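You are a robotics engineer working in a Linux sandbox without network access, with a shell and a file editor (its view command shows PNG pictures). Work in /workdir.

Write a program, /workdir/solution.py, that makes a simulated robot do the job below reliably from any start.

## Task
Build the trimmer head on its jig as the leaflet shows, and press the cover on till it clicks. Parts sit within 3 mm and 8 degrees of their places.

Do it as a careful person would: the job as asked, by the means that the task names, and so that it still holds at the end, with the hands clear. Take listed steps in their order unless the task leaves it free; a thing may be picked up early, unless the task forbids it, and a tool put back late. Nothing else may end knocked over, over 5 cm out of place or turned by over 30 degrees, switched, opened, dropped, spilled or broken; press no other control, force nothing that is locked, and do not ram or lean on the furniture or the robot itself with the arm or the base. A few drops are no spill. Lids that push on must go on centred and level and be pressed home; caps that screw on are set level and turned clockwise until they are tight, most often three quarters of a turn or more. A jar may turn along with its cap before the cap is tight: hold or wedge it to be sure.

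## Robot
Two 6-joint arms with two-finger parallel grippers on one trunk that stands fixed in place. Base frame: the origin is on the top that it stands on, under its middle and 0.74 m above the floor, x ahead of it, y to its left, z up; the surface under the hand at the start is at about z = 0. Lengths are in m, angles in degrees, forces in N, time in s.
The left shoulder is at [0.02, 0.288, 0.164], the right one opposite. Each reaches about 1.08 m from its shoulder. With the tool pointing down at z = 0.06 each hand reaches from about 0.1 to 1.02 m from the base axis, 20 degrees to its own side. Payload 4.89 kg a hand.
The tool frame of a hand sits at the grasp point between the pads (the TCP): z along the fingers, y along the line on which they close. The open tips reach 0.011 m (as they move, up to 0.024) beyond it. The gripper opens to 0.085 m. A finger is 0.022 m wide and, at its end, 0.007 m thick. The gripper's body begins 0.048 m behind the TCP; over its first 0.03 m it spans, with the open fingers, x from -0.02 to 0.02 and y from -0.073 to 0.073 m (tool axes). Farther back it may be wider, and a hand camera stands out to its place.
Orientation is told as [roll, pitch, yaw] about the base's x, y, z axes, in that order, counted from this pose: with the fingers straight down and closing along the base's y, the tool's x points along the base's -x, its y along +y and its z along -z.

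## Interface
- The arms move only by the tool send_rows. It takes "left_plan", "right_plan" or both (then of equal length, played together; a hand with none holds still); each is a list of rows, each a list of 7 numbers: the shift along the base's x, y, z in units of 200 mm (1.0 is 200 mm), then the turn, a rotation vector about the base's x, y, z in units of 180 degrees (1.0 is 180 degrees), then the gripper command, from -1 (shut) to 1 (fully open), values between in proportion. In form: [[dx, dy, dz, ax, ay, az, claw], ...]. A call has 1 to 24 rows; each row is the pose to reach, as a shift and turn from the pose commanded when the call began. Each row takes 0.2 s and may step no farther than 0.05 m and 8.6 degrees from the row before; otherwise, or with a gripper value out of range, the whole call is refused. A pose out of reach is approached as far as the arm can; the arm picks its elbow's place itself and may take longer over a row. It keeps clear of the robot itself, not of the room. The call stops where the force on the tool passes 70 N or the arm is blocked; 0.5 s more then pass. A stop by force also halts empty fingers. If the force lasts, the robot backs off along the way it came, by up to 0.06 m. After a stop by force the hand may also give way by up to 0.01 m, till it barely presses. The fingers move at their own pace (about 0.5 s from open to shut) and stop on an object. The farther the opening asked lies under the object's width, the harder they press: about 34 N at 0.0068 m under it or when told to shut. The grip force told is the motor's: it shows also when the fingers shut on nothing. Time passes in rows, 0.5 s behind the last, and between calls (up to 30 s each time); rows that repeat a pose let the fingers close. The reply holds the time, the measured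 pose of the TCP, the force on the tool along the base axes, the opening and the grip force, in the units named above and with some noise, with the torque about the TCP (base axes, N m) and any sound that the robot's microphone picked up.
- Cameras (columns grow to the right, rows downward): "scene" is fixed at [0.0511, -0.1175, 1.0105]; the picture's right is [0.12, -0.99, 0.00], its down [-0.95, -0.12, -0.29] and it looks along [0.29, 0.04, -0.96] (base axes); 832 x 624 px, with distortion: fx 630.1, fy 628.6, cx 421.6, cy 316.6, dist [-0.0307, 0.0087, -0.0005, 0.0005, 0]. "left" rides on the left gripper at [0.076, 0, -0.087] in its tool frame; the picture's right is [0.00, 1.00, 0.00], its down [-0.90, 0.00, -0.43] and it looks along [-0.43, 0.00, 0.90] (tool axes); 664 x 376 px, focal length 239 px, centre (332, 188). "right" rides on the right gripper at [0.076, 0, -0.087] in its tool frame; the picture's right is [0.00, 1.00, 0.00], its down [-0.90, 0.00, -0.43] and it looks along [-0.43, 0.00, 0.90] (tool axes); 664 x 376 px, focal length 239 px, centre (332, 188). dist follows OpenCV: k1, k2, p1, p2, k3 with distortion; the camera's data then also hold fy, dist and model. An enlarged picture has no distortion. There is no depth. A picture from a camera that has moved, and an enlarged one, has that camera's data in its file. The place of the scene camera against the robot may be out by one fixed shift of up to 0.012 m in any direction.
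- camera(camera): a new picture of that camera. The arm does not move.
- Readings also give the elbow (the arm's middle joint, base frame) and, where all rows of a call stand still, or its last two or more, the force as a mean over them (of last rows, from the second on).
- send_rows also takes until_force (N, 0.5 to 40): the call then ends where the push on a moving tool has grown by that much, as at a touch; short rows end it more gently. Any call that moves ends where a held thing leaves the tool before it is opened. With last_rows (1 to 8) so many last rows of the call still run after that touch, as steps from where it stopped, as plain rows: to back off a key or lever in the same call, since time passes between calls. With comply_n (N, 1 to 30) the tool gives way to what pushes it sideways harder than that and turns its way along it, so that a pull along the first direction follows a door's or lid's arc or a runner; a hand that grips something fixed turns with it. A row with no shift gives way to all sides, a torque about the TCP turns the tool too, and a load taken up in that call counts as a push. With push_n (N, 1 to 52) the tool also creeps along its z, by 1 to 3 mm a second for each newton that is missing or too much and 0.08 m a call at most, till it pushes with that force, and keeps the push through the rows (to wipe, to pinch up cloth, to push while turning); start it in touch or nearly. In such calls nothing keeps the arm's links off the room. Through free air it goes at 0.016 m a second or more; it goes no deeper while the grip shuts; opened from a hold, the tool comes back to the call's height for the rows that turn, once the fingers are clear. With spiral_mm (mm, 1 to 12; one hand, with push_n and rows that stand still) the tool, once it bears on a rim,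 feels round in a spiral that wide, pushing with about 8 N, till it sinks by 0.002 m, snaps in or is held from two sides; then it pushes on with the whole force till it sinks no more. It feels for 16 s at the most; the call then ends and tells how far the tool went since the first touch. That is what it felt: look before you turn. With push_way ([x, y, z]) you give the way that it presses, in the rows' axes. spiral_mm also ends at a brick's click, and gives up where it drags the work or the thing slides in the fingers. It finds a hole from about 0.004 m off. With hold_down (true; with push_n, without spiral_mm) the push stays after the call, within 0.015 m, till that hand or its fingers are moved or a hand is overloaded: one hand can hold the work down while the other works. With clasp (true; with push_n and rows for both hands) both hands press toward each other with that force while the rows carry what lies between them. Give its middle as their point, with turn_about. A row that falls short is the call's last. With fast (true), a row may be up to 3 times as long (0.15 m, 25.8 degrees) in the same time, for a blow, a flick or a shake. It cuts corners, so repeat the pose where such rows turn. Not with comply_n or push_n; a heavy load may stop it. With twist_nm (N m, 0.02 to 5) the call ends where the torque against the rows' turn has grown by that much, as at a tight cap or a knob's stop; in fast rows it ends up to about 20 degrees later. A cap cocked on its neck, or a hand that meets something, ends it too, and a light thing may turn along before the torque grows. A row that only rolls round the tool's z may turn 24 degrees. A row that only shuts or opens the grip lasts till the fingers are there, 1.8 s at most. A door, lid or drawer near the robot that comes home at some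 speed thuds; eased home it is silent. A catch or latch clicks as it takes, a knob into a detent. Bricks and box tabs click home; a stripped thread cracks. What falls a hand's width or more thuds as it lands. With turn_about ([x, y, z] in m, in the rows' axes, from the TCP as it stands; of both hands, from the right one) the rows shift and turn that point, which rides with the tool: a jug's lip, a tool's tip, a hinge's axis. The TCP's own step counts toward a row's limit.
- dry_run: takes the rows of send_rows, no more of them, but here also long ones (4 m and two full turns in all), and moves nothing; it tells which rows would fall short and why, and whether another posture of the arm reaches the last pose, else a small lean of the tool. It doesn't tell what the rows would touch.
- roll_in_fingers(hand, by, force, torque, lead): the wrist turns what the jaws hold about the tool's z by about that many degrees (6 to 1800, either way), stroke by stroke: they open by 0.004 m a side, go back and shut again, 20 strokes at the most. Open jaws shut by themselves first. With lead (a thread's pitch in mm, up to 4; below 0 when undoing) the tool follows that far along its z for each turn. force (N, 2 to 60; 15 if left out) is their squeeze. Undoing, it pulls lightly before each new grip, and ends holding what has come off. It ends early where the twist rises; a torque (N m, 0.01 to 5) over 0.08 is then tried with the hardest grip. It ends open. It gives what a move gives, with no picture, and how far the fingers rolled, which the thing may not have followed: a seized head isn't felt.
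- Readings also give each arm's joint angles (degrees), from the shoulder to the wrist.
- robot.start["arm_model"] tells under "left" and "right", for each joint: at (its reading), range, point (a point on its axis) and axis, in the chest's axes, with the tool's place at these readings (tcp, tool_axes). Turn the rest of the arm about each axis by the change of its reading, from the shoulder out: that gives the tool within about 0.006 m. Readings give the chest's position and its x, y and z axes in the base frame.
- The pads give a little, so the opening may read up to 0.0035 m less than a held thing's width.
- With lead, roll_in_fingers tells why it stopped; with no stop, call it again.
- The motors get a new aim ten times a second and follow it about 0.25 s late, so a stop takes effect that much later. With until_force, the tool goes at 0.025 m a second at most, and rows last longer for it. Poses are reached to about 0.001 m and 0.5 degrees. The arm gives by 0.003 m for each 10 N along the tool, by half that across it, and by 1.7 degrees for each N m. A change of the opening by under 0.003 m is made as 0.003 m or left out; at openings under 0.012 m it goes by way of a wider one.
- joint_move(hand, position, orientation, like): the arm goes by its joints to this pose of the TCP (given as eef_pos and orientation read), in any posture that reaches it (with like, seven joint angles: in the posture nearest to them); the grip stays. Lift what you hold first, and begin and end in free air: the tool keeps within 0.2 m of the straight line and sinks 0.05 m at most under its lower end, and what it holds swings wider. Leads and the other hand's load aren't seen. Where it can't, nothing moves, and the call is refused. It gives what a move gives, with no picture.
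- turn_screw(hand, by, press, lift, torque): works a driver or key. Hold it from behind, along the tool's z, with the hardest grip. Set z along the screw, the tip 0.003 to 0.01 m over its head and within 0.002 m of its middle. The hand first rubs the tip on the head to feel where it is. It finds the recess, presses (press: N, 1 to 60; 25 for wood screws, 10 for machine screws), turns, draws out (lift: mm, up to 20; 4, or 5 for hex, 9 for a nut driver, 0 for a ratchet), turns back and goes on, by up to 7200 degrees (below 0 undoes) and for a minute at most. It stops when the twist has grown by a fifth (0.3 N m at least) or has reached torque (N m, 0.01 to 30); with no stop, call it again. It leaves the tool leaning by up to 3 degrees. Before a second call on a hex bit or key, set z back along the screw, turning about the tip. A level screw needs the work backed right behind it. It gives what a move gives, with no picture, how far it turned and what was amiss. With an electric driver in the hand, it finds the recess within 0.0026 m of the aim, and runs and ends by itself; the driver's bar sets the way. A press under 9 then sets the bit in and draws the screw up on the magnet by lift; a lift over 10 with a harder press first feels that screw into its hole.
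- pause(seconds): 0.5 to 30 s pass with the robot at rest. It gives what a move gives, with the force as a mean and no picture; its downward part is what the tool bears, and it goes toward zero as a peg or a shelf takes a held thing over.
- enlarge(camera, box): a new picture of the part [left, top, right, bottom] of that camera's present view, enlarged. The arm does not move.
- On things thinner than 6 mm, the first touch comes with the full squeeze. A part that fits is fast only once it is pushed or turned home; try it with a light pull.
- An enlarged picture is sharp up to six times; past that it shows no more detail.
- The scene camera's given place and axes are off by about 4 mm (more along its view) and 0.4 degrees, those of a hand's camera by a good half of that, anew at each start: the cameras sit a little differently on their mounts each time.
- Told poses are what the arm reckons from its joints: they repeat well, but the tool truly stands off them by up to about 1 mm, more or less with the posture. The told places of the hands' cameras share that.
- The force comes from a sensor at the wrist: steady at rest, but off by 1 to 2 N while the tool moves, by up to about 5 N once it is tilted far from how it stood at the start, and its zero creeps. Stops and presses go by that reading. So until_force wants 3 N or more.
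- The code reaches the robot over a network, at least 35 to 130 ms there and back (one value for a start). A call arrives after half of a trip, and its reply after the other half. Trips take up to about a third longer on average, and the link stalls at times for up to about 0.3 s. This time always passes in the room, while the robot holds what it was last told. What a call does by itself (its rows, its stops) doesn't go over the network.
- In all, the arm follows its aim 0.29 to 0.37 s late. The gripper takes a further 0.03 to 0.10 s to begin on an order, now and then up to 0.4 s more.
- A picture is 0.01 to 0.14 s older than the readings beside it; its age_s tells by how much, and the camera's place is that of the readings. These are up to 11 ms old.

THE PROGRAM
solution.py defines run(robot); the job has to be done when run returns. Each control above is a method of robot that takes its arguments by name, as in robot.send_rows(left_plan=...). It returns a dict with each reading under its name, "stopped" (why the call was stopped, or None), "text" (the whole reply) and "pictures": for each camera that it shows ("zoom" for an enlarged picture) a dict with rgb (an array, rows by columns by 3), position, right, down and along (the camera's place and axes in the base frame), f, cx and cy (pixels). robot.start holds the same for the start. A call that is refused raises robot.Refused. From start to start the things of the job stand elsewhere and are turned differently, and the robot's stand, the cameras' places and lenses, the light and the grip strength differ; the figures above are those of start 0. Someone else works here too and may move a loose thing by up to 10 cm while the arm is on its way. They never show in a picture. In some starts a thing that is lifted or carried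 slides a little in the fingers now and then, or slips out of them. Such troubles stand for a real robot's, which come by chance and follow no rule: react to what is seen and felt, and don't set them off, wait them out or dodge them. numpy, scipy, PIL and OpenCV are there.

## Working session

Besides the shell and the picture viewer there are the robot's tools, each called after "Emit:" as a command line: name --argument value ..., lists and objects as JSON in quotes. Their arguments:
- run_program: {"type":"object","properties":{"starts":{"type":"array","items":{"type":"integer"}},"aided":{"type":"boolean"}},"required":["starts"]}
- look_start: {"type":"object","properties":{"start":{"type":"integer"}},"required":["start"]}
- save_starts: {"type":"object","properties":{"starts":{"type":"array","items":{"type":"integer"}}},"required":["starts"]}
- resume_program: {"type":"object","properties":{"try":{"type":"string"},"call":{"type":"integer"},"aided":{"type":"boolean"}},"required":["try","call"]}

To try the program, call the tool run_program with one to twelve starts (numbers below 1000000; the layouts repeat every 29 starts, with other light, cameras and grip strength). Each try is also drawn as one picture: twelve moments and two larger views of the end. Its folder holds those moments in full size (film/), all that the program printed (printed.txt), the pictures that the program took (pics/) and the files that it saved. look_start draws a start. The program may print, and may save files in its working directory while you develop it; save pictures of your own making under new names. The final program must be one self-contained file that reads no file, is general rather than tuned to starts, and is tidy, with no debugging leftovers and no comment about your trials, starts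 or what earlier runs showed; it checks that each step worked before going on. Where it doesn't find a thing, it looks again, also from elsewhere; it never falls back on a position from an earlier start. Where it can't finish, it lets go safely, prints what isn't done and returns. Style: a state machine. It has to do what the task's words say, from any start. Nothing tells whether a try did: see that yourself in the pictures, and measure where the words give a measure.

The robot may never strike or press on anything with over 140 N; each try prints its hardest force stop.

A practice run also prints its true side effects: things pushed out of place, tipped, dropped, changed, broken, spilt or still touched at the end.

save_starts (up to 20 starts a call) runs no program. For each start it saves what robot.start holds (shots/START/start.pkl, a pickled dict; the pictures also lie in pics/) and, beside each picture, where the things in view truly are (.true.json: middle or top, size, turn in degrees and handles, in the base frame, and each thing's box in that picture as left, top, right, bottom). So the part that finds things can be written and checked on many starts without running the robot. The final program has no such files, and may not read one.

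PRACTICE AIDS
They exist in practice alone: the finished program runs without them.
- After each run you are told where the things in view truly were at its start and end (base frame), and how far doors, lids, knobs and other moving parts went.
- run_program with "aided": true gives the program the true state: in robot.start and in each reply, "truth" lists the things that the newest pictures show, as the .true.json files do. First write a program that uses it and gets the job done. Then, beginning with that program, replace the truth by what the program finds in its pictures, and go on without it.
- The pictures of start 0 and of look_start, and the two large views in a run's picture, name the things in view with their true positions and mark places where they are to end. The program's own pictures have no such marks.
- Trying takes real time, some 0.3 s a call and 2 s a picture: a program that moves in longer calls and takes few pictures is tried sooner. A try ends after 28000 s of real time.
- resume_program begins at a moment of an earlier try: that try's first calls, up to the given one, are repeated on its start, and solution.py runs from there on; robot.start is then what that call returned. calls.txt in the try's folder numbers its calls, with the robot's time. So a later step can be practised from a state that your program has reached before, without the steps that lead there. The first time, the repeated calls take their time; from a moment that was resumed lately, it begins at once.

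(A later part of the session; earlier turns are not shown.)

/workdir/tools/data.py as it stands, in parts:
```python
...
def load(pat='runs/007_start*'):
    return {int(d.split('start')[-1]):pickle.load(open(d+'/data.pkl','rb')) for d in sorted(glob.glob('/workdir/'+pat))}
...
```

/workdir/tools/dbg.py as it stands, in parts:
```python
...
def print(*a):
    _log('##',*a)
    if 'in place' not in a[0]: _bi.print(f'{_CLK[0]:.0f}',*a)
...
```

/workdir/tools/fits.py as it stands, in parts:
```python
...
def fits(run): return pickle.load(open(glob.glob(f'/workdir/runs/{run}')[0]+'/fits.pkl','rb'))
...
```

Emit:
run_program --starts '[16,1,4,5,9,20,7,8]'

```text
start 16: the program ran to its end; ended at 334 s after 265 calls; force stops 0; side effects: none; picture: runs/017_start16/film.png
truly, at the start (base frame, m): head housing middle [0.434, 0.184, 0.03], turned -80.0 degrees; line eyelet middle [0.277, 0.102, 0.021], turned -158.0 degrees; line eyelet middle [0.311, 0.16, 0.021], turned -105.0 degrees; feed spring middle [0.229, -0.026, 0.01], turned -93.0 degrees; wound spool middle [0.425, -0.14, 0.028], turned -90.0 degrees; bump knob middle [0.318, -0.155, 0.025], turned -138.0 degrees; head cover middle [0.319, -0.291, 0.023], turned -112.0 degrees; head leaflet middle [0.638, 0.045, 0.133], turned -90.0 degrees
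truly, at the end (base frame, m): head housing middle [0.375, 0.0, 0.058], turned -90.0 degrees; line eyelet middle [0.375, 0.043, 0.063], turned -90.0 degrees; line eyelet middle [0.375, -0.043, 0.063], turned -90.0 degrees; wound spool middle [0.375, 0.0, 0.067], turned -65.0 degrees; bump knob middle [0.375, 0.001, 0.088], turned 30.0 degrees; head cover middle [0.375, 0.0, 0.078], turned -113.0 degrees; towel middle [0.338, 0.554, 0.022], its own corners [[0.307, 0.636, 0.003], [0.23, 0.559, 0.008], [0.449, 0.498, 0.003], [0.395, 0.624, 0.021]], 25% lying open
143 insert: DROP spool 0.77
196 insert: DROP knob 0.75
334 the head is built and its cover has clicked

start 1: the program ran to its end; ended at 286 s after 228 calls; force stops 0; side effects: none; picture: runs/017_start1/film.png
truly, at the start (base frame, m): head housing middle [0.406, 0.196, 0.03], turned -101.0 degrees; line eyelet middle [0.227, 0.121, 0.021], turned -24.0 degrees; line eyelet middle [0.314, 0.326, 0.021], turned -162.0 degrees; feed spring middle [0.166, -0.064, 0.01], turned 115.0 degrees; wound spool middle [0.375, -0.09, 0.028], turned -90.0 degrees; bump knob middle [0.306, -0.188, 0.025], turned 178.0 degrees; head cover middle [0.377, -0.3, 0.02], turned 71.0 degrees; head leaflet middle [0.597, 0.012, 0.133], turned -88.0 degrees; head jig middle [0.325, 0.05, 0.029], turned -90.0 degrees; head kit board middle [0.325, 0.05, 0.009], turned -90.0 degrees
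truly, at the end (base frame, m): head housing middle [0.324, 0.05, 0.058], turned -90.0 degrees; line eyelet middle [0.325, 0.006, 0.063], turned -90.0 degrees; wound spool middle [0.324, 0.05, 0.067], turned -95.0 degrees; bump knob middle [0.324, 0.05, 0.088], turned 108.0 degrees; head cover middle [0.324, 0.05, 0.078], turned 72.0 degrees; towel middle [0.288, 0.604, 0.022], its own corners [[0.257, 0.686, 0.003], [0.18, 0.609, 0.008], [0.399, 0.548, 0.003], [0.345, 0.674, 0.021]], 25% lying open
148 insert: DROP spool 0.66
200 insert: DROP knob 0.73
286 the head is built and its cover has clicked

start 4: the program ran to its end; ended at 517 s after 275 calls; force stops 0; side effects: none; picture: runs/017_start4/film.png
truly, at the start (base frame, m): head housing middle [0.36, 0.155, 0.03], turned -90.0 degrees; line eyelet middle [0.265, 0.098, 0.021], turned -131.0 degrees; line eyelet middle [0.316, 0.233, 0.021], turned 39.0 degrees; feed spring middle [0.186, 0.037, 0.01], turned -154.0 degrees; wound spool middle [0.343, -0.211, 0.028], turned 17.0 degrees; bump knob middle [0.178, -0.18, 0.015], turned 149.0 degrees; head cover middle [0.376, -0.342, 0.021], turned -165.0 degrees; head leaflet middle [0.583, 0.013, 0.133], turned -95.0 degrees; head jig middle [0.325, 0.0, 0.029], turned -90.0 degrees; head kit board middle [0.325, 0.0, 0.009], turned -90.0 degrees
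truly, at the end (base frame, m): head housing middle [0.325, 0.0, 0.058], turned -89.0 degrees; line eyelet middle [0.325, 0.043, 0.063], turned -89.0 degrees; line eyelet middle [0.326, -0.043, 0.063], turned 91.0 degrees; feed spring middle [0.325, 0.0, 0.052], turned -154.0 degrees; wound spool middle [0.331, -0.079, 0.051], turned 8.0 degrees; bump knob middle [0.178, -0.18, 0.015], turned 149.0 degrees; head cover middle [0.376, -0.342, 0.021], turned -165.0 degrees; towel middle [0.288, 0.554, 0.022], its own corners [[0.257, 0.636, 0.003], [0.18, 0.559, 0.008], [0.399, 0.498, 0.003], [0.345, 0.624, 0.021]], 25% lying open
138 insert: DROP spool 0.75
189 inspect: the spool is not where it was
239 inspect: the spool is not where it was
300 grasp: the spool is not between the fingers
308 inspect: the spool is not where it was
353 inspect: the spool is not where it was
398 inspect: the spool is not where it was
457 grasp: the spool is not between the fingers
465 inspect: the spool is not where it was
510 inspect: the spool is not where it was
517 not done: spool, knob, cover

start 5: the program ran to its end; ended at 307 s after 248 calls; force stops 0; side effects: none; picture: runs/017_start5/film.png
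truly, at the start (base frame, m): head housing middle [0.457, 0.248, 0.03], turned -6.0 degrees; line eyelet middle [0.22, 0.104, 0.011], turned -61.0 degrees; line eyelet middle [0.317, 0.215, 0.021], turned 19.0 degrees; feed spring middle [0.281, -0.034, 0.02], turned -56.0 degrees; wound spool middle [0.475, -0.109, 0.028], turned 152.0 degrees; bump knob middle [0.332, -0.236, 0.025], turned -47.0 degrees; head cover middle [0.494, -0.286, 0.019], turned -34.0 degrees; head leaflet middle [0.644, 0.086, 0.133], turned -90.0 degrees; head jig middle [0.375, 0.05, 0.029], turned -90.0 degrees; head kit board middle [0.375, 0.05, 0.009], turned -90.0 degrees
truly, at the end (base frame, m): head housing middle [0.375, 0.05, 0.058], turned -90.0 degrees; line eyelet middle [0.375, 0.006, 0.063], turned 91.0 degrees; wound spool middle [0.375, 0.05, 0.067], turned 110.0 degrees; bump knob middle [0.375, 0.05, 0.088], turned -38.0 degrees; head cover middle [0.375, 0.05, 0.078], turned -34.0 degrees; towel middle [0.338, 0.604, 0.022], its own corners [[0.307, 0.686, 0.003], [0.23, 0.609, 0.008], [0.449, 0.548, 0.003], [0.395, 0.674, 0.021]], 25% lying open
145 insert: DROP spool 0.70
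198 insert: DROP knob 0.77
221 grasp: the knob has been moved
228 inspect: the knob is not where it was
307 the head is built and its cover has clicked

start 9: the program ran to its end; ended at 328 s after 245 calls; force stops 0; side effects: none; picture: runs/017_start9/film.png
truly, at the start (base frame, m): head housing middle [0.403, 0.145, 0.03], turned 94.0 degrees; line eyelet middle [0.436, 0.236, 0.021], turned -1.0 degrees; line eyelet middle [0.468, 0.222, 0.021], turned 56.0 degrees; feed spring middle [0.291, -0.157, 0.02], turned 82.0 degrees; wound spool middle [0.398, -0.13, 0.028], turned -115.0 degrees; bump knob middle [0.259, 0.054, 0.025], turned -107.0 degrees; head cover middle [0.448, -0.311, 0.022], turned -25.0 degrees; head leaflet middle [0.623, -0.005, 0.133], turned -91.0 degrees; head jig middle [0.375, 0.0, 0.029], turned -90.0 degrees; head kit board middle [0.375, 0.0, 0.009], turned -90.0 degrees
truly, at the end (base frame, m): head housing middle [0.496, -0.002, 0.043], turned 92.0 degrees; line eyelet middle [0.5, -0.046, 0.046], turned -88.0 degrees; line eyelet middle [0.498, 0.041, 0.048], turned 92.0 degrees; wound spool middle [0.502, -0.002, 0.05], turned -101.0 degrees; bump knob middle [0.074, 0.019, 0.015], turned -99.0 degrees; head cover middle [0.472, -0.309, 0.02], turned -27.0 degrees; towel middle [0.338, 0.554, 0.022], its own corners [[0.307, 0.636, 0.003], [0.23, 0.559, 0.008], [0.449, 0.498, 0.003], [0.395, 0.624, 0.021]], 25% lying open
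143 insert: DROP spool 0.56
198 insert: DROP knob 0.53
218 grasp: the knob is out of reach
221 grasp: the knob is out of reach
230 inspect: the knob is not where it was
264 grasp: the knob is out of reach
274 grasp: the knob has been moved
287 grasp: the knob has been moved
301 grasp: the knob has been moved
312 grasp: the knob has been moved
324 grasp: the knob has been moved
328 not done: knob, cover

start 20: the program ran to its end; ended at 519 s after 291 calls; force stops 0; side effects: none; picture: runs/017_start20/film.png
truly, at the start (base frame, m): head housing middle [0.469, 0.249, 0.03], turned -173.0 degrees; line eyelet middle [0.305, 0.213, 0.021], turned -81.0 degrees; line eyelet middle [0.335, 0.174, 0.021], turned 149.0 degrees; feed spring middle [0.279, 0.077, 0.02], turned -173.0 degrees; wound spool middle [0.401, -0.087, 0.028], turned -90.0 degrees; bump knob middle [0.315, -0.165, 0.025], turned -90.0 degrees; head cover middle [0.457, -0.27, 0.021], turned 75.0 degrees; head leaflet middle [0.648, 0.093, 0.133], turned -88.0 degrees; head jig middle [0.375, 0.05, 0.029], turned -90.0 degrees; head kit board middle [0.375, 0.05, 0.009], turned -90.0 degrees
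truly, at the end (base frame, m): head housing middle [0.375, 0.05, 0.058], turned -90.0 degrees; line eyelet middle [0.375, 0.007, 0.063], turned -90.0 degrees; line eyelet middle [0.375, 0.094, 0.063], turned 91.0 degrees; feed spring middle [0.375, 0.05, 0.052], turned -172.0 degrees; wound spool middle [0.405, -0.149, 0.047], turned -10.0 degrees; bump knob middle [0.312, -0.169, 0.025], turned -87.0 degrees; head cover middle [0.457, -0.27, 0.021], turned 75.0 degrees; towel middle [0.338, 0.604, 0.022], its own corners [[0.307, 0.686, 0.003], [0.23, 0.609, 0.008], [0.449, 0.548, 0.003], [0.395, 0.674, 0.021]], 25% lying open
147 insert: DROP spool 0.71
192 inspect: the spool is not where it was
240 inspect: the spool is not where it was
289 inspect: the spool is not where it was
335 inspect: the spool is not where it was
379 inspect: the spool is not where it was
423 inspect: the spool is not where it was
469 inspect: the spool is not where it was
515 inspect: the spool is not where it was
519 not done: spool, knob, cover

start 7: the program ran to its end; ended at 276 s after 227 calls; force stops 0; side effects: none; picture: runs/017_start7/film.png
truly, at the start (base frame, m): head housing middle [0.44, 0.265, 0.03], turned -81.0 degrees; line eyelet middle [0.36, 0.307, 0.021], turned -134.0 degrees; line eyelet middle [0.304, 0.246, 0.021], turned -127.0 degrees; feed spring middle [0.224, -0.076, 0.01], turned 24.0 degrees; wound spool middle [0.425, -0.09, 0.028], turned -90.0 degrees; bump knob middle [0.315, -0.165, 0.025], turned -90.0 degrees; head cover middle [0.436, -0.246, 0.023], turned -100.0 degrees; head leaflet middle [0.629, 0.106, 0.133], turned -85.0 degrees; head jig middle [0.375, 0.05, 0.029], turned -90.0 degrees; towel middle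 [0.338, 0.604, 0.022], its own corners [[0.307, 0.686, 0.003], [0.23, 0.609, 0.008], [0.449, 0.548, 0.003], [0.395, 0.674, 0.021]], 25% lying open; head kit board middle [0.375, 0.05, 0.009], turned -90.0 degrees
truly, at the end (base frame, m): head housing middle [0.375, 0.05, 0.058], turned -89.0 degrees; line eyelet middle [0.376, 0.006, 0.063], turned -89.0 degrees; wound spool middle [0.376, 0.05, 0.067], turned -93.0 degrees; bump knob middle [0.376, 0.05, 0.088], turned -145.0 degrees; head cover middle [0.375, 0.05, 0.078], turned -99.0 degrees; towel middle [0.338, 0.604, 0.022], its own corners [[0.307, 0.686, 0.003], [0.23, 0.609, 0.008], [0.449, 0.548, 0.003], [0.395, 0.674, 0.021]], 25% lying open
142 insert: DROP spool 0.80
194 insert: DROP knob 0.66
276 the head is built and its cover has clicked

start 8: the program ran to its end; ended at 444 s after 315 calls; force stops 0; side effects: none; picture: runs/017_start8/film.png
truly, at the start (base frame, m): head housing middle [0.476, 0.241, 0.03], turned -21.0 degrees; line eyelet middle [0.24, 0.145, 0.011], turned -96.0 degrees; line eyelet middle [0.345, 0.195, 0.021], turned 25.0 degrees; feed spring middle [0.286, -0.107, 0.02], turned -177.0 degrees; wound spool middle [0.425, -0.09, 0.028], turned -90.0 degrees; bump knob middle [0.315, -0.165, 0.025], turned -90.0 degrees; head cover middle [0.46, -0.247, 0.022], turned 37.0 degrees; head leaflet middle [0.65, 0.025, 0.133], turned -90.0 degrees; head jig middle [0.375, 0.05, 0.029], turned -90.0 degrees; head kit board middle [0.375, 0.05, 0.009], turned -90.0 degrees
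truly, at the end (base frame, m): head housing middle [0.375, 0.05, 0.058], turned -89.0 degrees; line eyelet middle [0.376, 0.006, 0.063], turned 90.0 degrees; bump knob middle [0.375, 0.05, 0.088], turned 93.0 degrees; head cover middle [0.375, 0.05, 0.078], turned 53.0 degrees; towel middle [0.338, 0.604, 0.022], its own corners [[0.307, 0.686, 0.003], [0.23, 0.609, 0.008], [0.449, 0.548, 0.003], [0.395, 0.674, 0.021]], 25% lying open
153 insert: DROP spool 0.78
269 insert: DROP knob 0.98
305 grasp: the knob is out of reach
315 inspect: the knob is not where it was
444 the head is built and its cover has clicked
```

```bash
cd /workdir && for s in 20 4; do echo == $s; awk '$1>140 && $1<310' runs/017_start$s/log.txt | grep  "grips\|##\|identify\|track" | cut -c1-180 | head -24; done; echo == 9;  awk '$1>196' runs/017_start9/log.txt | grep  "grips\|##\|identify\|track\|^ *[0-9.]* [A-Z]" | cut -c1-180 | head -60
```

```text
== 20
 140.8    fit#37 track spool 0.64 mid[401.6 -87.2  27.8] lean 0.2 yaw -0.0 d[-0.1  0.  -0. ]
 144.1    fit#38 track spool 0.67 mid[401.5 -87.1  28.3] lean 0.0 yaw -0.0 d[-0.1  0.2  0.5]
 147.2 ## insert: DROP spool 0.71
 164.6    fit#43 identify spool 0.64 mid[ 336.5 -116.5   27.4] lean 180.0 yaw -179.9 d[ 0.3 -1.1  0.8]
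 164.6    grips [(0.9, 'MOVE', 85.0, '[ 335.2 -117.7   36. ] rv[ 13.4 -33.3  42.5]'), (1.2, 'MOVE', 85.0, '[ 335.9 -118.2   36. ] rv[ 22.5 -30.   71.4]')]
 169.3    fit#44 track spool 0.60 mid[ 336.8 -115.8   27.6] lean 179.4 yaw -105.0 d[0.4 0.7 0.1]
 173.5    fit#45 track spool 0.58 mid[ 336.3 -117.    28.3] lean 179.9 yaw -105.0 d[-0.6 -1.2  0.7]
 175.1    grips [(2.0, 'STAND_UP', 85.0, '[383.2 -92.7  49.6] rv[-12.2 -33.6 -38.5]'), (12.2, 'MOVE', 85.0, '[384.6 -93.8  50.1] rv[  0.    0.  -39.8]')]
 175.1    grips [(12.8, 'MOVE', 85.0, '[381.5 -98.4  48.8] rv[ 38.1  45.6 -73.2]'), (12.8, 'MOVE', 85.0, '[381.1 -95.9  50.1] rv[  0.    0.  -79.8]')]
 175.1    grips [(3.4, 'STAND_UP', 85.0, '[ 410.6 -123.4   48.8] rv[-47.7  39.9  91.5]'), (12.8, 'MOVE', 85.0, '[ 411.5 -128.4   48.8] rv[ 38.1  45.6 -73.2]')]
 175.1    grips [(4.2, 'STAND_UP', 85.0, '[410.6 -93.4  48.8] rv[-47.7  39.9  91.5]'), (12.8, 'MOVE', 85.0, '[411.5 -98.4  48.8] rv[ 38.1  45.6 -73.2]')]
 175.1    grips [(1.2, 'STAND_UP', 85.0, '[ 410.6 -153.4   48.8] rv[-47.7  39.9  91.5]'), (1.3, 'STAND_UP', 85.0, '[ 410.7 -154.2   49.6] rv[-24.3 -29.1 -77.1]')]
 175.1    grips [(1.2, 'STAND_UP', 85.0, '[ 410.6 -146.6   48.8] rv[ 47.5  40.  -91.2]'), (1.3, 'STAND_UP', 85.0, '[ 410.7 -145.8   49.6] rv[ 24.4 -29.   77.5]')]
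 175.1    grips [(1.2, 'STAND_UP', 85.0, '[ 410.6 -116.6   48.8] rv[ 47.5  40.  -91.2]'), (1.3, 'STAND_UP', 85.0, '[ 410.7 -115.8   49.6] rv[ 24.4 -29.   77.5]')]
 175.1    grips [(1.2, 'STAND_UP', 85.0, '[410.6 -86.6  48.8] rv[ 47.5  40.  -91.2]'), (1.3, 'STAND_UP', 85.0, '[410.7 -85.8  49.6] rv[ 24.4 -29.   77.5]')]
 175.1    grips [(1.2, 'STAND_UP', 85.0, '[380.6 -86.6  48.8] rv[ 47.5  40.  -91.2]'), (1.3, 'STAND_UP', 85.0, '[380.7 -85.8  49.6] rv[ 24.4 -29.   77.5]')]
 175.1    grips [(0.7, 'STAND_UP', 85.0, '[383.2 -87.3  49.6] rv[ 12.3 -33.5  38.9]'), (2.4, 'STAND_UP', 85.0, '[382.6 -87.8  48.8] rv[  65.8   24.1 -126.4]')]
 175.1    grips [(0.7, 'STAND_UP', 85.0, '[ 413.2 -117.3   49.6] rv[ 12.3 -33.5  38.9]'), (2.4, 'STAND_UP', 85.0, '[ 412.6 -117.8   48.8] rv[  65.8   24.1 -126.4]')]
 175.1    grips [(0.7, 'STAND_UP', 85.0, '[ 413.2 -147.3   49.6] rv[ 12.3 -33.5  38.9]'), (2.9, 'STAND_UP', 85.0, '[ 412.6 -147.8   48.8] rv[  65.8   24.1 -126.4]')]
 175.1    grips [(0.7, 'STAND_UP', 85.0, '[413.2 -87.3  49.6] rv[ 12.3 -33.5  38.9]'), (2.4, 'STAND_UP', 85.0, '[412.6 -87.8  48.8] rv[  65.8   24.1 -126.4]')]
 175.1    grips [(2.4, 'STAND_UP', 85.0, '[ 412.7 -122.2   48.8] rv[-66.   23.9 126.7]'), (12.2, 'MOVE', 85.0, '[ 414.6 -123.8   50.1] rv[  0.    0.  -39.8]')]
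 175.1    grips [(5.9, 'STAND_UP', 85.0, '[413.2 -92.7  49.6] rv[-12.2 -33.6 -38.5]'), (12.2, 'MOVE', 85.0, '[414.6 -93.8  50.1] rv[  0.    0.  -39.8]')]
 175.1    grips [(0.7, 'STAND_UP', 85.0, '[ 413.2 -152.7   49.6] rv[-12.2 -33.6 -38.5]'), (2.4, 'STAND_UP', 85.0, '[ 412.7 -152.2   48.8] rv[-66.   23.9 126.7]')]
 175.1    grips [(0.5, 'STAND_UP', 85.0, '[384.2 -90.   49.6] rv[  0.1 -35.    0.2]'), (4.0, 'STAND_UP', 85.0, '[383.5 -90.   48.8] rv[  83.     0.1 -159.5]')]
== 4
 189.3    fit#73 identify spool 0.48 mid[331.8 -79.7  51.3] lean 62.9 yaw 0.6 d[-0.7  0.3 -1.4]
 189.3 ## inspect: the spool is not where it was
 239.3    fit#106 identify spool 0.48 mid[331.8 -79.6  51.1] lean 62.9 yaw 0.7 d[-0.6  0.2 -1.1]
 239.3 ## inspect: the spool is not where it was
 287.1    fit#137 identify spool 0.54 mid[331.9 -79.6  51.1] lean 62.8 yaw 0.7 d[-0.3  0.4 -1. ]
 287.1    grips [(1.0, 'STAND_UP', 85.0, '[331.8 -74.2  51.5] rv[  0.    0.  -89.4]'), (1.0, 'STAND_UP', 85.0, '[331.8 -74.2  51.5] rv[ 0.   0.  90.6]')]
 294.8    fit#138 track spool 0.44 mid[331.4 -81.8  48.3] lean 63.3 yaw 0.8 d[-0.5 -2.3 -2.8]
 300.0    fit#139 track spool 0.44 mid[331.4 -77.9  48.9] lean 63.9 yaw 0.7 d[0.  3.9 0.6]
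 300.0 ## grasp: the spool is not between the fingers
 307.8    fit#144 identify spool 0.48 mid[331.9 -79.7  51.2] lean 62.8 yaw 0.6 d[ 0.5 -1.8  2.3]
 307.8 ## inspect: the spool is not where it was
== 9
 196.8 INSERT knob left cpu 23
 198.3 ## insert: DROP knob 0.53
 198.3 RECOVER knob left cpu 23
 200.8 SEARCH knob left cpu 24
 207.6 INSPECT knob left cpu 28
 217.7    fit#60 identify knob 0.79 mid[218.5   6.2 -14.5] lean 178.3 yaw 44.3 d[ 6.  -0.2 -2.5]
 217.7 GRASP knob left cpu 29
 217.7    grips []
 217.7 ## grasp: the knob is out of reach
 217.7 RECOVER knob left cpu 29
 219.8 INSPECT knob left cpu 29
 221.2    fit#63 identify knob 0.79 mid[222.2   5.3 -14.5] lean 178.3 yaw 44.3 d[ 3.7 -0.9 -0.1]
 221.2 GRASP knob left cpu 30
 221.2    grips []
 221.2 ## grasp: the knob is out of reach
 221.2 RECOVER knob left cpu 30
 223.3 INSPECT knob left cpu 30
 230.4    fit#66 identify knob 0.06 mid[223.    9.6 -15.7] lean 176.2 yaw 44.1 d[ 0.8  4.3 -1.2]
 230.4 ## inspect: the knob is not where it was
 230.4 RECOVER knob right cpu 31
 232.5 SEARCH knob right cpu 31
 238.3 INSPECT knob right cpu 50
 263.5    fit#93 track knob 0.15 mid[383.   -3.9  87.9] lean 3.3 yaw 91.2 d[ 7.7 -4.3 -0.1]
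 263.5    fit#96 identify knob 0.10 mid[365.8  15.5  70.4] lean 87.4 yaw 94.7 d[-2.4  3.4  1.2]
 263.5 GRASP knob left cpu 52
 263.5    grips []
 263.5 ## grasp: the knob is out of reach
 263.5 RECOVER knob left cpu 53
 266.7 INSPECT knob left cpu 53
 268.1    fit#99 identify knob 0.65 mid[379.7   1.1  97.6] lean 178.3 yaw -46.8 d[ 3.3 -3.1  6.8]
 268.1 GRASP knob left cpu 54
 268.1    grips [(10.1, 'MOVE', 62, '[391.   -8.3 108.7] rv[ 18.7  52.8 -35.9]'), (10.2, 'MOVE', 62, '[388.8  12.8 108.7] rv[-24.4  51.2  47. ]')]
 274.5    fit#100 track knob 0.05 mid[382.3   4.4  98.6] lean 172.7 yaw -104.8 d[2.9 3.3 0.7]
 274.5 ## grasp: the knob has been moved
 274.5 RECOVER knob left cpu 55
 275.6 INSPECT knob left cpu 55
 279.9    fit#103 identify knob 0.63 mid[381.2   0.5 100.2] lean 178.2 yaw -105.1 d[ 1.8 -0.6  2.3]
 279.9 GRASP knob left cpu 56
 279.9    grips [(1.3, 'MOVE', 62, '[389.7  13.  111.1] rv[-26.7  50.5  51.2]'), (1.4, 'MOVE', 62, '[370.7   1.3 113.9] rv[ -1.3 -35.   -4.2]')]
 286.6    fit#104 track knob 0.07 mid[388.5  -0.2 101.7] lean 175.1 yaw 29.0 d[ 7.3 -0.7  1.6]
 286.6 ## grasp: the knob has been moved
 286.6 RECOVER knob left cpu 56
 287.8 INSPECT knob left cpu 56
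 294.3    fit#107 identify knob 0.64 mid[381.   -1.  104.7] lean 178.3 yaw 29.2 d[-0.3 -1.5  4.6]
 294.3 GRASP knob right cpu 58
 294.3    grips [(0.2, 'MOVE', 62, '[392.6   8.5 115.7] rv[-18.5  52.8  35.6]'), (0.3, 'MOVE', 62, '[390.2 -12.7 115.7] rv[ 24.6  51.2 -47.3]')]
 300.8    fit#108 track knob 0.08 mid[386.6  -5.1 104.5] lean 174.1 yaw -31.3 d[ 5.8 -4.2 -0.3]
 300.8 ## grasp: the knob has been moved
 300.8 RECOVER knob right cpu 59
 302.0 INSPECT knob right cpu 59
 306.2    fit#111 identify knob 0.64 mid[380.7  -1.6 105.9] lean 178.3 yaw -31.9 d[-0.2 -0.7  1.2]
 306.2 GRASP knob right cpu 60
 306.2    grips [(0.2, 'MOVE', 62, '[392.5   7.8 116.9] rv[-18.5  52.9  35.4]'), (0.3, 'MOVE', 62, '[390.1 -13.3 116.9] rv[ 24.7  51.1 -47.4]')]
 312.4    fit#112 track knob 0.07 mid[387.7  -3.8 106.5] lean 175.3 yaw 89.7 d[ 6.9 -2.2  0.6]
 312.4 ## grasp: the knob has been moved
 312.4 RECOVER knob right cpu 61
 313.6 INSPECT knob right cpu 61
 318.1    fit#115 identify knob 0.63 mid[380.6  -1.3 106.7] lean 178.3 yaw 90.6 d[-0.2  0.3  0.9]
 318.1 GRASP knob right cpu 62
 318.1    grips [(0.2, 'MOVE', 62, '[391.2   9.3 117.6] rv[-21.5  52.1  41.3]'), (0.3, 'MOVE', 62, '[391.1 -12.  117.6] rv[ 21.6  52.  -41.6]')]
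```

View /workdir/runs/017_start9/film.png

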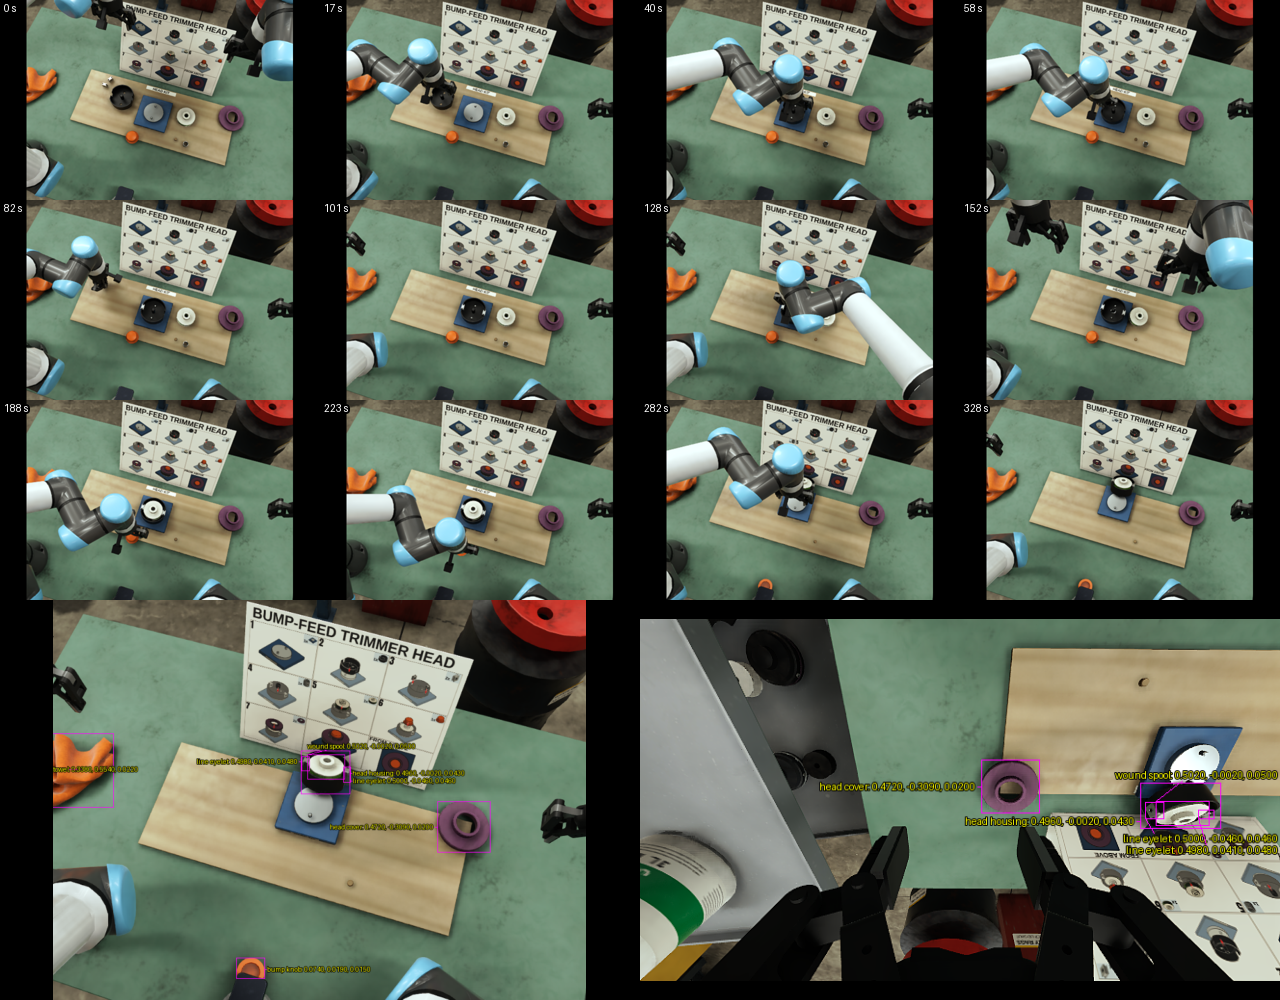

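```bash
cd /workdir && awk '$1>207' runs/017_start9/log.txt | grep -v "fit#.* find\|grips" | cut -c1-190 | head -70; ls runs/017_start9/film
```

```text
 207.6    r n8  at [ 392.9 -187.6  417.4] rv[-0.1 10.9  0.1] err[0.  0.6 0.1] w 85.2 F[-0.8 -0.3  0.2]  
 207.6 INSPECT knob left cpu 28
 214.6    r n8  at [ 380.  -399.9  329.5] rv[-0.1  0.1  0.1] err[ 0.   0.1 -0.5] w 85.2 F[0.1 0.7 0.1]  
 217.7    l n12  at [212.4   6.5  73. ] rv[ 0.2  0.2 -0.4] err[-0.1  0.1 -0. ] w 84.8 F[-0.4  0.1  0.4]  
 217.7    fit#60 identify knob 0.79 mid[218.5   6.2 -14.5] lean 178.3 yaw 44.3 d[ 6.  -0.2 -2.5]
 217.7 GRASP knob left cpu 29
 217.7 ## grasp: the knob is out of reach
 217.7 RECOVER knob left cpu 29
 219.8    l n1  at [212.5   6.4  73.1] rv[ 0.2  0.2 -0.4] err[ 0.  -0.   0.1] w 84.8 F[-0.4 -0.2  0.5]  
 219.8 INSPECT knob left cpu 29
 221.2    l n3  at [218.8   6.1  70.9] rv[-0.3 -0.   0.1] err[ 0.3 -0.1 -0.2] w 84.8 F[-1.1  0.4  0.7]  
 221.2    fit#63 identify knob 0.79 mid[222.2   5.3 -14.5] lean 178.3 yaw 44.3 d[ 3.7 -0.9 -0.1]
 221.2 GRASP knob left cpu 30
 221.2 ## grasp: the knob is out of reach
 221.2 RECOVER knob left cpu 30
 223.3    l n1  at [218.7   6.2  70.9] rv[-0.3 -0.   0.1] err[ 0.1  0.  -0.3] w 84.8 F[-0.9  0.2  0.3]  
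 223.3 INSPECT knob left cpu 30
 226.9    l n14  at [380.3 400.4 330.2] rv[-0.2 -0.   0.1] err[0.3 0.4 0.2] w 84.8 F[-0.1  0.5 -0.5]  
 230.4    r n14  at [221.8   4.9  71.1] rv[-0.1  0.1  0.1] err[-0.4 -0.4  0. ] w 85.2 F[ 0.3  0.2 -0.3]  ['heard: thud']
 230.4    fit#66 identify knob 0.06 mid[223.    9.6 -15.7] lean 176.2 yaw 44.1 d[ 0.8  4.3 -1.2]
 230.4 ## inspect: the knob is not where it was
 230.4 RECOVER knob right cpu 31
 232.5    r n1  at [222.    4.8  71.1] rv[-0.1  0.1  0.1] err[-0.1 -0.4  0. ] w 85.2 F[ 0.2  0.2 -0.1]  
 232.5 SEARCH knob right cpu 31
 235.8    r n12  at [ 393.2 -187.9  417.1] rv[ 0.  11.  -0.1] err[ 0.3  0.3 -0.2] w 85.2 F[-0.4  0.2 -0.3]  
 238.3    l n8  at [391.8 189.4 426.8] rv[ 0.3 11.  -0. ] err[-0.5 -0.   0.2] w 84.8 F[-1.   0.1  0.4]  
 238.3 INSPECT knob right cpu 50
 260.7    r n8  at [ 379.9 -399.7  329.9] rv[ 0.1  0.1 -0.1] err[-0.1  0.3 -0.1] w 85.2 F[-0.3  0.  -0.2]  
 263.5    l n10  at [367.8  12.  154.4] rv[ 0.1 -0.1 -0.1] err[-0.3 -0.1  0.2] w 84.8 F[-0.5  0.1  0.1]  
 263.5    fit#93 track knob 0.15 mid[383.   -3.9  87.9] lean 3.3 yaw 91.2 d[ 7.7 -4.3 -0.1]
 263.5    fit#96 identify knob 0.10 mid[365.8  15.5  70.4] lean 87.4 yaw 94.7 d[-2.4  3.4  1.2]
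 263.5 GRASP knob left cpu 52
 263.5 ## grasp: the knob is out of reach
 263.5 RECOVER knob left cpu 53
 266.7    l n1  at [367.8  12.  154.4] rv[ 0.1 -0.1 -0.1] err[-0.2 -0.1  0.2] w 84.8 F[-0.5  0.   0.1]  
 266.7 INSPECT knob left cpu 53
 268.1    l n3  at [376.2   3.9 175.8] rv[ 0.1 -0.1 -0.1] err[-0.2 -0.3 -0.1] w 84.8 F[-0.4  0.3  0.5]  
 268.1    fit#99 identify knob 0.65 mid[379.7   1.1  97.6] lean 178.3 yaw -46.8 d[ 3.3 -3.1  6.8]
 268.1 GRASP knob left cpu 54
 271.4    l n2  at [376.2   4.  175.8] rv[ 0.1 -0.1 -0.1] err[-0.1 -0.1 -0. ] w 62.0 F[-0.3  0.2  0.4]  
 274.5    l n11  at [391.   -8.2 147.5] rv[ 18.5  52.6 -35.8] err[-0.   0.1 -0.2] w 62.0 F[ 0.5  0.8 -1.6]  
 274.5    fit#100 track knob 0.05 mid[382.3   4.4  98.6] lean 172.7 yaw -104.8 d[2.9 3.3 0.7]
 274.5 ## grasp: the knob has been moved
 274.5 RECOVER knob left cpu 55
 275.6    l n1  at [391.   -8.2 147.4] rv[ 18.5  52.6 -35.7] err[-0.   0.1 -0.2] w 62.0 F[ 0.6  0.5 -1.3]  
 275.6 INSPECT knob left cpu 55
 278.6    l n11  at [379.7   1.3 182.9] rv[-0.1  0.3  0.1] err[0.3 0.2 0. ] w 62.0 F[-0.3 -0.2  0.4]  
 279.9    l n2  at [379.7   1.3 182.9] rv[-0.1  0.3  0.1] err[0.2 0.1 0. ] w 84.8 F[-0.5 -0.2  0.3]  
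 279.9    fit#103 identify knob 0.63 mid[381.2   0.5 100.2] lean 178.2 yaw -105.1 d[ 1.8 -0.6  2.3]
 279.9 GRASP knob left cpu 56
 283.2    l n2  at [379.7   1.3 182.9] rv[-0.1  0.3  0.1] err[0.2 0.1 0. ] w 62.0 F[-0.1 -0.3  0.8]  
 286.6    l n13  at [390.1  13.4 149.6] rv[-26.8  50.4  51.3] err[ 0.4  0.4 -0.1] w 62.0 F[-0.9 -0.5 -1.5]  
 286.6    fit#104 track knob 0.07 mid[388.5  -0.2 101.7] lean 175.1 yaw 29.0 d[ 7.3 -0.7  1.6]
 286.6 ## grasp: the knob has been moved
 286.6 RECOVER knob left cpu 56
 287.8    l n1  at [390.   13.3 149.6] rv[-26.8  50.4  51.3] err[ 0.2  0.2 -0.1] w 62.0 F[-0.5 -0.8 -1.3]  
 287.8 INSPECT knob left cpu 56
 291.1    l n13  at [380.  399.6 329.8] rv[ 0.2  0.1 -0. ] err[ 0.  -0.4 -0.2] w 62.0 F[-0.1 -0.1  0.6]  
 294.3    r n12  at [381.3   0.5 185.4] rv[ 0.1  0.1 -0.1] err[ 0.  -0.   0.3] w 85.2 F[-0.3  0.  -0.8]  
 294.3    fit#107 identify knob 0.64 mid[381.   -1.  104.7] lean 178.3 yaw 29.2 d[-0.3 -1.5  4.6]
 294.3 GRASP knob right cpu 58
 297.8    r n2  at [381.2   0.6 185.3] rv[ 0.2  0.1 -0.1] err[-0.1  0.1  0.1] w 62.4 F[-0.2 -0.4 -0.7]  
 300.8    r n11  at [392.6   8.2 154.4] rv[-18.5  52.7  35.5] err[ 0.  -0.3 -0. ] w 62.4 F[-1.5 -1.6 -0.2]  
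 300.8    fit#108 track knob 0.08 mid[386.6  -5.1 104.5] lean 174.1 yaw -31.3 d[ 5.8 -4.2 -0.3]
 300.8 ## grasp: the knob has been moved
 300.8 RECOVER knob right cpu 59
 302.0    r n1  at [392.7   8.2 154.5] rv[-18.4  52.6  35.4] err[ 0.1 -0.2  0.1] w 62.4 F[-1.5 -1.9  0.2]  
 302.0 INSPECT knob right cpu 59
 304.9    r n11  at [380.6  -0.5 189.4] rv[0.  0.  0.1] err[-0.3  0.4 -0.3] w 62.4 F[ 0.1 -0.4 -1.1]  
 306.2    r n2  at [381.   -1.4 189.4] rv[0.  0.  0.1] err[ 0.2 -0.6 -0.2] w 85.2 F[-0.1 -0.8 -0.5]  
00_0s.png
01_17s.png
02_40s.png
03_58s.png
04_82s.png
05_101s.png
06_128s.png
07_152s.png
08_188s.png
09_223s.png
10_282s.png
11_328s.png
```

```bash
cd /workdir && python - <<'E'
import pickle,cv2,numpy as np
F=pickle.load(open('runs/017_start9/fits.pkl','rb'))
ims=[]
seen=set()
for i,f in enumerate(F):
    if f['t']>205 and f['who'] in('track','identify') :
        im=cv2.imdecode(f['img'],1)[...,::-1]; im=cv2.resize(im,(240,240)).copy()
        cv2.putText(im,f"{i} t{f['t']:.0f} {f['score']:.2f}",(3,15),0,.5,(0,255,255),1); ims.append(im)
print(len(ims))
while len(ims)%6: ims.append(np.zeros_like(ims[0]))
cv2.imwrite('scratch/m2.png',np.vstack([np.hstack(ims[i:i+6]) for i in range(0,len(ims),6)]))
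E
awk '$1>305' runs/017_start9/log.txt | grep -v "fit#.* find\|grips" | cut -c1-190 | head -30
```

```text
15
 306.2    r n2  at [381.   -1.4 189.4] rv[0.  0.  0.1] err[ 0.2 -0.6 -0.2] w 85.2 F[-0.1 -0.8 -0.5]  
 306.2    fit#111 identify knob 0.64 mid[380.7  -1.6 105.9] lean 178.3 yaw -31.9 d[-0.2 -0.7  1.2]
 306.2 GRASP knob right cpu 60
 309.4    r n2  at [380.8  -1.3 190.6] rv[0.  0.  0.1] err[ 0.  -0.5  1. ] w 62.4 F[ 0.  -0.6 -0.6]  
 312.4    r n11  at [392.8   7.6 155.6] rv[-18.3  53.   35.4] err[ 0.3 -0.2  0.2] w 62.4 F[-0.8 -1.7 -0.3]  
 312.4    fit#112 track knob 0.07 mid[387.7  -3.8 106.5] lean 175.3 yaw 89.7 d[ 6.9 -2.2  0.6]
 312.4 ## grasp: the knob has been moved
 312.4 RECOVER knob right cpu 61
 313.6    r n1  at [392.8   7.6 155.6] rv[-18.3  53.   35.4] err[ 0.2 -0.1  0.2] w 62.4 F[-0.9 -1.4  0. ]  
 313.6 INSPECT knob right cpu 61
 316.5    r n11  at [380.5  -1.3 191.5] rv[-0.1 -0.   0.1] err[-0.3  0.3  0.7] w 62.4 F[ 0.   0.  -1.1]  
 318.1    r n2  at [380.5  -1.3 191.4] rv[-0.1 -0.   0.1] err[-0.2  0.2  0.4] w 85.2 F[-0.4  0.  -0.6]  
 318.1    fit#115 identify knob 0.63 mid[380.6  -1.3 106.7] lean 178.3 yaw 90.6 d[-0.2  0.3  0.9]
 318.1 GRASP knob right cpu 62
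 321.2    r n2  at [380.5  -1.3 191.4] rv[-0.1 -0.   0.1] err[-0.2  0.2  0.4] w 62.4 F[ 0.  -0.2 -0.7]  
 324.3    r n12  at [391.1   9.3 156. ] rv[-21.6  51.9  41.3] err[-0.1  0.  -0.3] w 62.4 F[-0.7 -0.8  0. ]  
 324.3    fit#116 track knob 0.07 mid[390.   -1.4 109.3] lean 178.1 yaw -2.5 d[ 9.4 -0.1  2.6]
 324.3 ## grasp: the knob has been moved
 324.3 FINISH knob right cpu 62
 327.7    r n12  at [ 379.6 -400.3  330.2] rv[-0.2 -0.1  0.3] err[-0.4 -0.3  0.2] w 62.4 F[-0.4 -0.3 -0.1]  
 327.7 ## not done: knob, cover
```

View /workdir/scratch/m2.png

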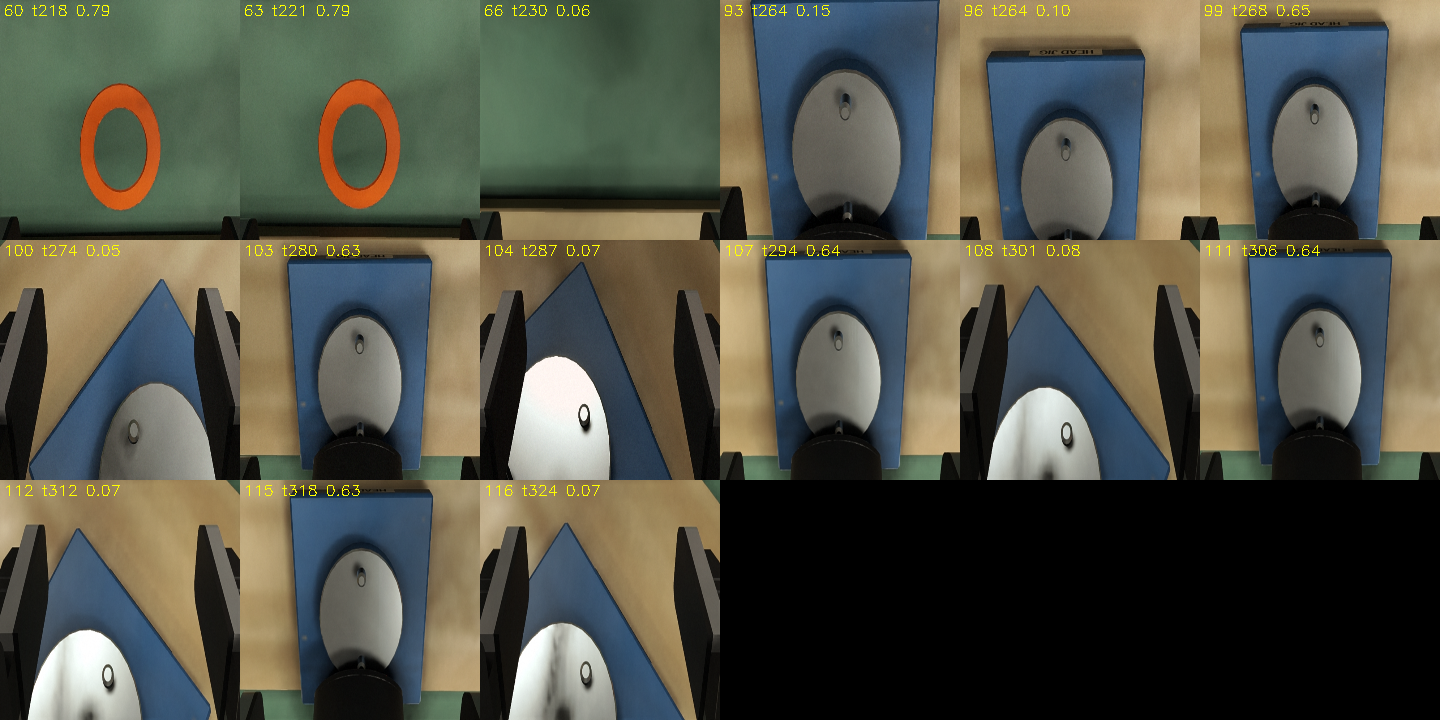

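```bash
cd /workdir && grep "identify\|##" runs/017_start20/log.txt | cut -c1-150 | sed -n 6,16p; grep "identify\|##" runs/017_start8/log.txt | cut -c1-150 | sed -n 6,30p; grep "identify\|##" runs/017_start16/log.txt | cut -c1-150 | sed -n 6,30p; cat tools/fits.py | head -50
```

```text
 164.6    fit#43 identify spool 0.64 mid[ 336.5 -116.5   27.4] lean 180.0 yaw -179.9 d[ 0.3 -1.1  0.8]
 192.4    fit#48 identify spool 0.45 mid[ 405.7 -149.8   47.1] lean 89.6 yaw -9.1 d[-4.2 -0.1 -0.7]
 192.4 ## inspect: the spool is not where it was
 240.5    fit#79 identify spool 0.40 mid[ 406.6 -149.5   44.9] lean 89.6 yaw -9.7 d[ 0.2  1.2 -0.3]
 240.5 ## inspect: the spool is not where it was
 289.4    fit#110 identify spool 0.46 mid[ 406.9 -149.8   44.1] lean 89.6 yaw -9.7 d[ 1.3  0.5 -0.5]
 289.4 ## inspect: the spool is not where it was
 334.8    fit#141 identify spool 0.40 mid[ 405.8 -149.6   47.5] lean 89.6 yaw -9.7 d[0.1 1.2 3.3]
 334.8 ## inspect: the spool is not where it was
 379.3    fit#172 identify spool 0.38 mid[ 406.8 -149.6   45.8] lean 89.6 yaw -9.7 d[1.4 1.6 1.6]
 379.3 ## inspect: the spool is not where it was
 170.5    fit#48 identify spool 0.64 mid[ 441.6 -121.8   27.8] lean 179.6 yaw 44.9 d[1.1 0.4 1.8]
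 196.8    fit#53 identify spool 0.52 mid[379.8 -89.2  45.8] lean 89.4 yaw -129.7 d[-0.1  0.8 -1.5]
 249.9 ## the spool is in place
 269.2 ## insert: DROP knob 0.98
 305.4    fit#99 identify knob 0.26 mid[316.1  59.   60. ] lean 76.6 yaw 90.3 d[-9.7 -4.5  0.4]
 305.4 ## grasp: the knob is out of reach
 315.3    fit#108 identify knob 0.26 mid[310.3  55.2  61.1] lean 74.1 yaw 89.4 d[-6.5  0.4  7. ]
 315.3 ## inspect: the knob is not where it was
 337.3    fit#119 identify knob 0.53 mid[ 385.2 -102.7   30.3] lean 106.7 yaw -21.2 d[1.5 1.8 2.6]
 398.2 ## the knob is in place
 439.9 ## the cover is in place
 443.6 ## the head is built and its cover has clicked
 181.3 ## the spool is in place
 196.0 ## insert: DROP knob 0.75
 213.2    fit#53 identify knob 0.79 mid[ 320.2 -188.5   24.3] lean 171.5 yaw 88.0 d[ 0.3 -0.5 -0.6]
 240.0    fit#58 identify knob 0.61 mid[ 318.6 -179.7   30. ] lean 107.5 yaw 70.9 d[-1.5  0.5 -8.4]
 291.2 ## the knob is in place
 330.2 ## the cover is in place
 333.6 ## the head is built and its cover has clicked
exec(open('/workdir/tools/core.py').read())
import pickle
KINDS=dict(jig=JIG,housing=HOUSING,eyelet=EYELET,spring=SPRING,spool=SPOOL,knob=KNOB,cover=COVER)
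def fits(run): return pickle.load(open(glob.glob(f'/workdir/runs/{run}')[0]+'/fits.pkl','rb'))
def shape_of(f): return KINDS[f['name']].shape if f['name'] in KINDS else finger_shape(f['width'])
def fview(f): return View(cv2.imdecode(f['img'],1),f['camera'],f['focal'],f['centre'],[(KINDS[n].shape if n in KINDS else finger_shape(n),p) for n,p in f['blockers']])
def show(run,ids,size=400,rad=None,pose='pose'):
    F=fits(run)
    return [draw(fview(F[i]),shape_of(F[i]),F[i]['pose'] if pose=='pose' else F[i]['guesses'][0],f"{run[-4:]} #{i} {F[i]['who']} {F[i]['score']:.2f}",size,rad) for i in ids]
if __name__=='__main__' and len(sys.argv)>2 and sys.argv[0].endswith('fits.py'):
    ims=[]
    for a in sys.argv[1:]:
        if '_' in a: run=a
        else: ims+=show(run,[int(a.rstrip('g'))],pose='guess' if a.endswith('g') else 'pose')
    montage(ims,min(4,len(ims)),401,'/workdir/scratch/m2.png')
```

```bash
cd /workdir && python tools/fits.py 017_start20 48 79 017_start4 73 137 138 139 017_start8 53 99
```

```text
(no output)
```

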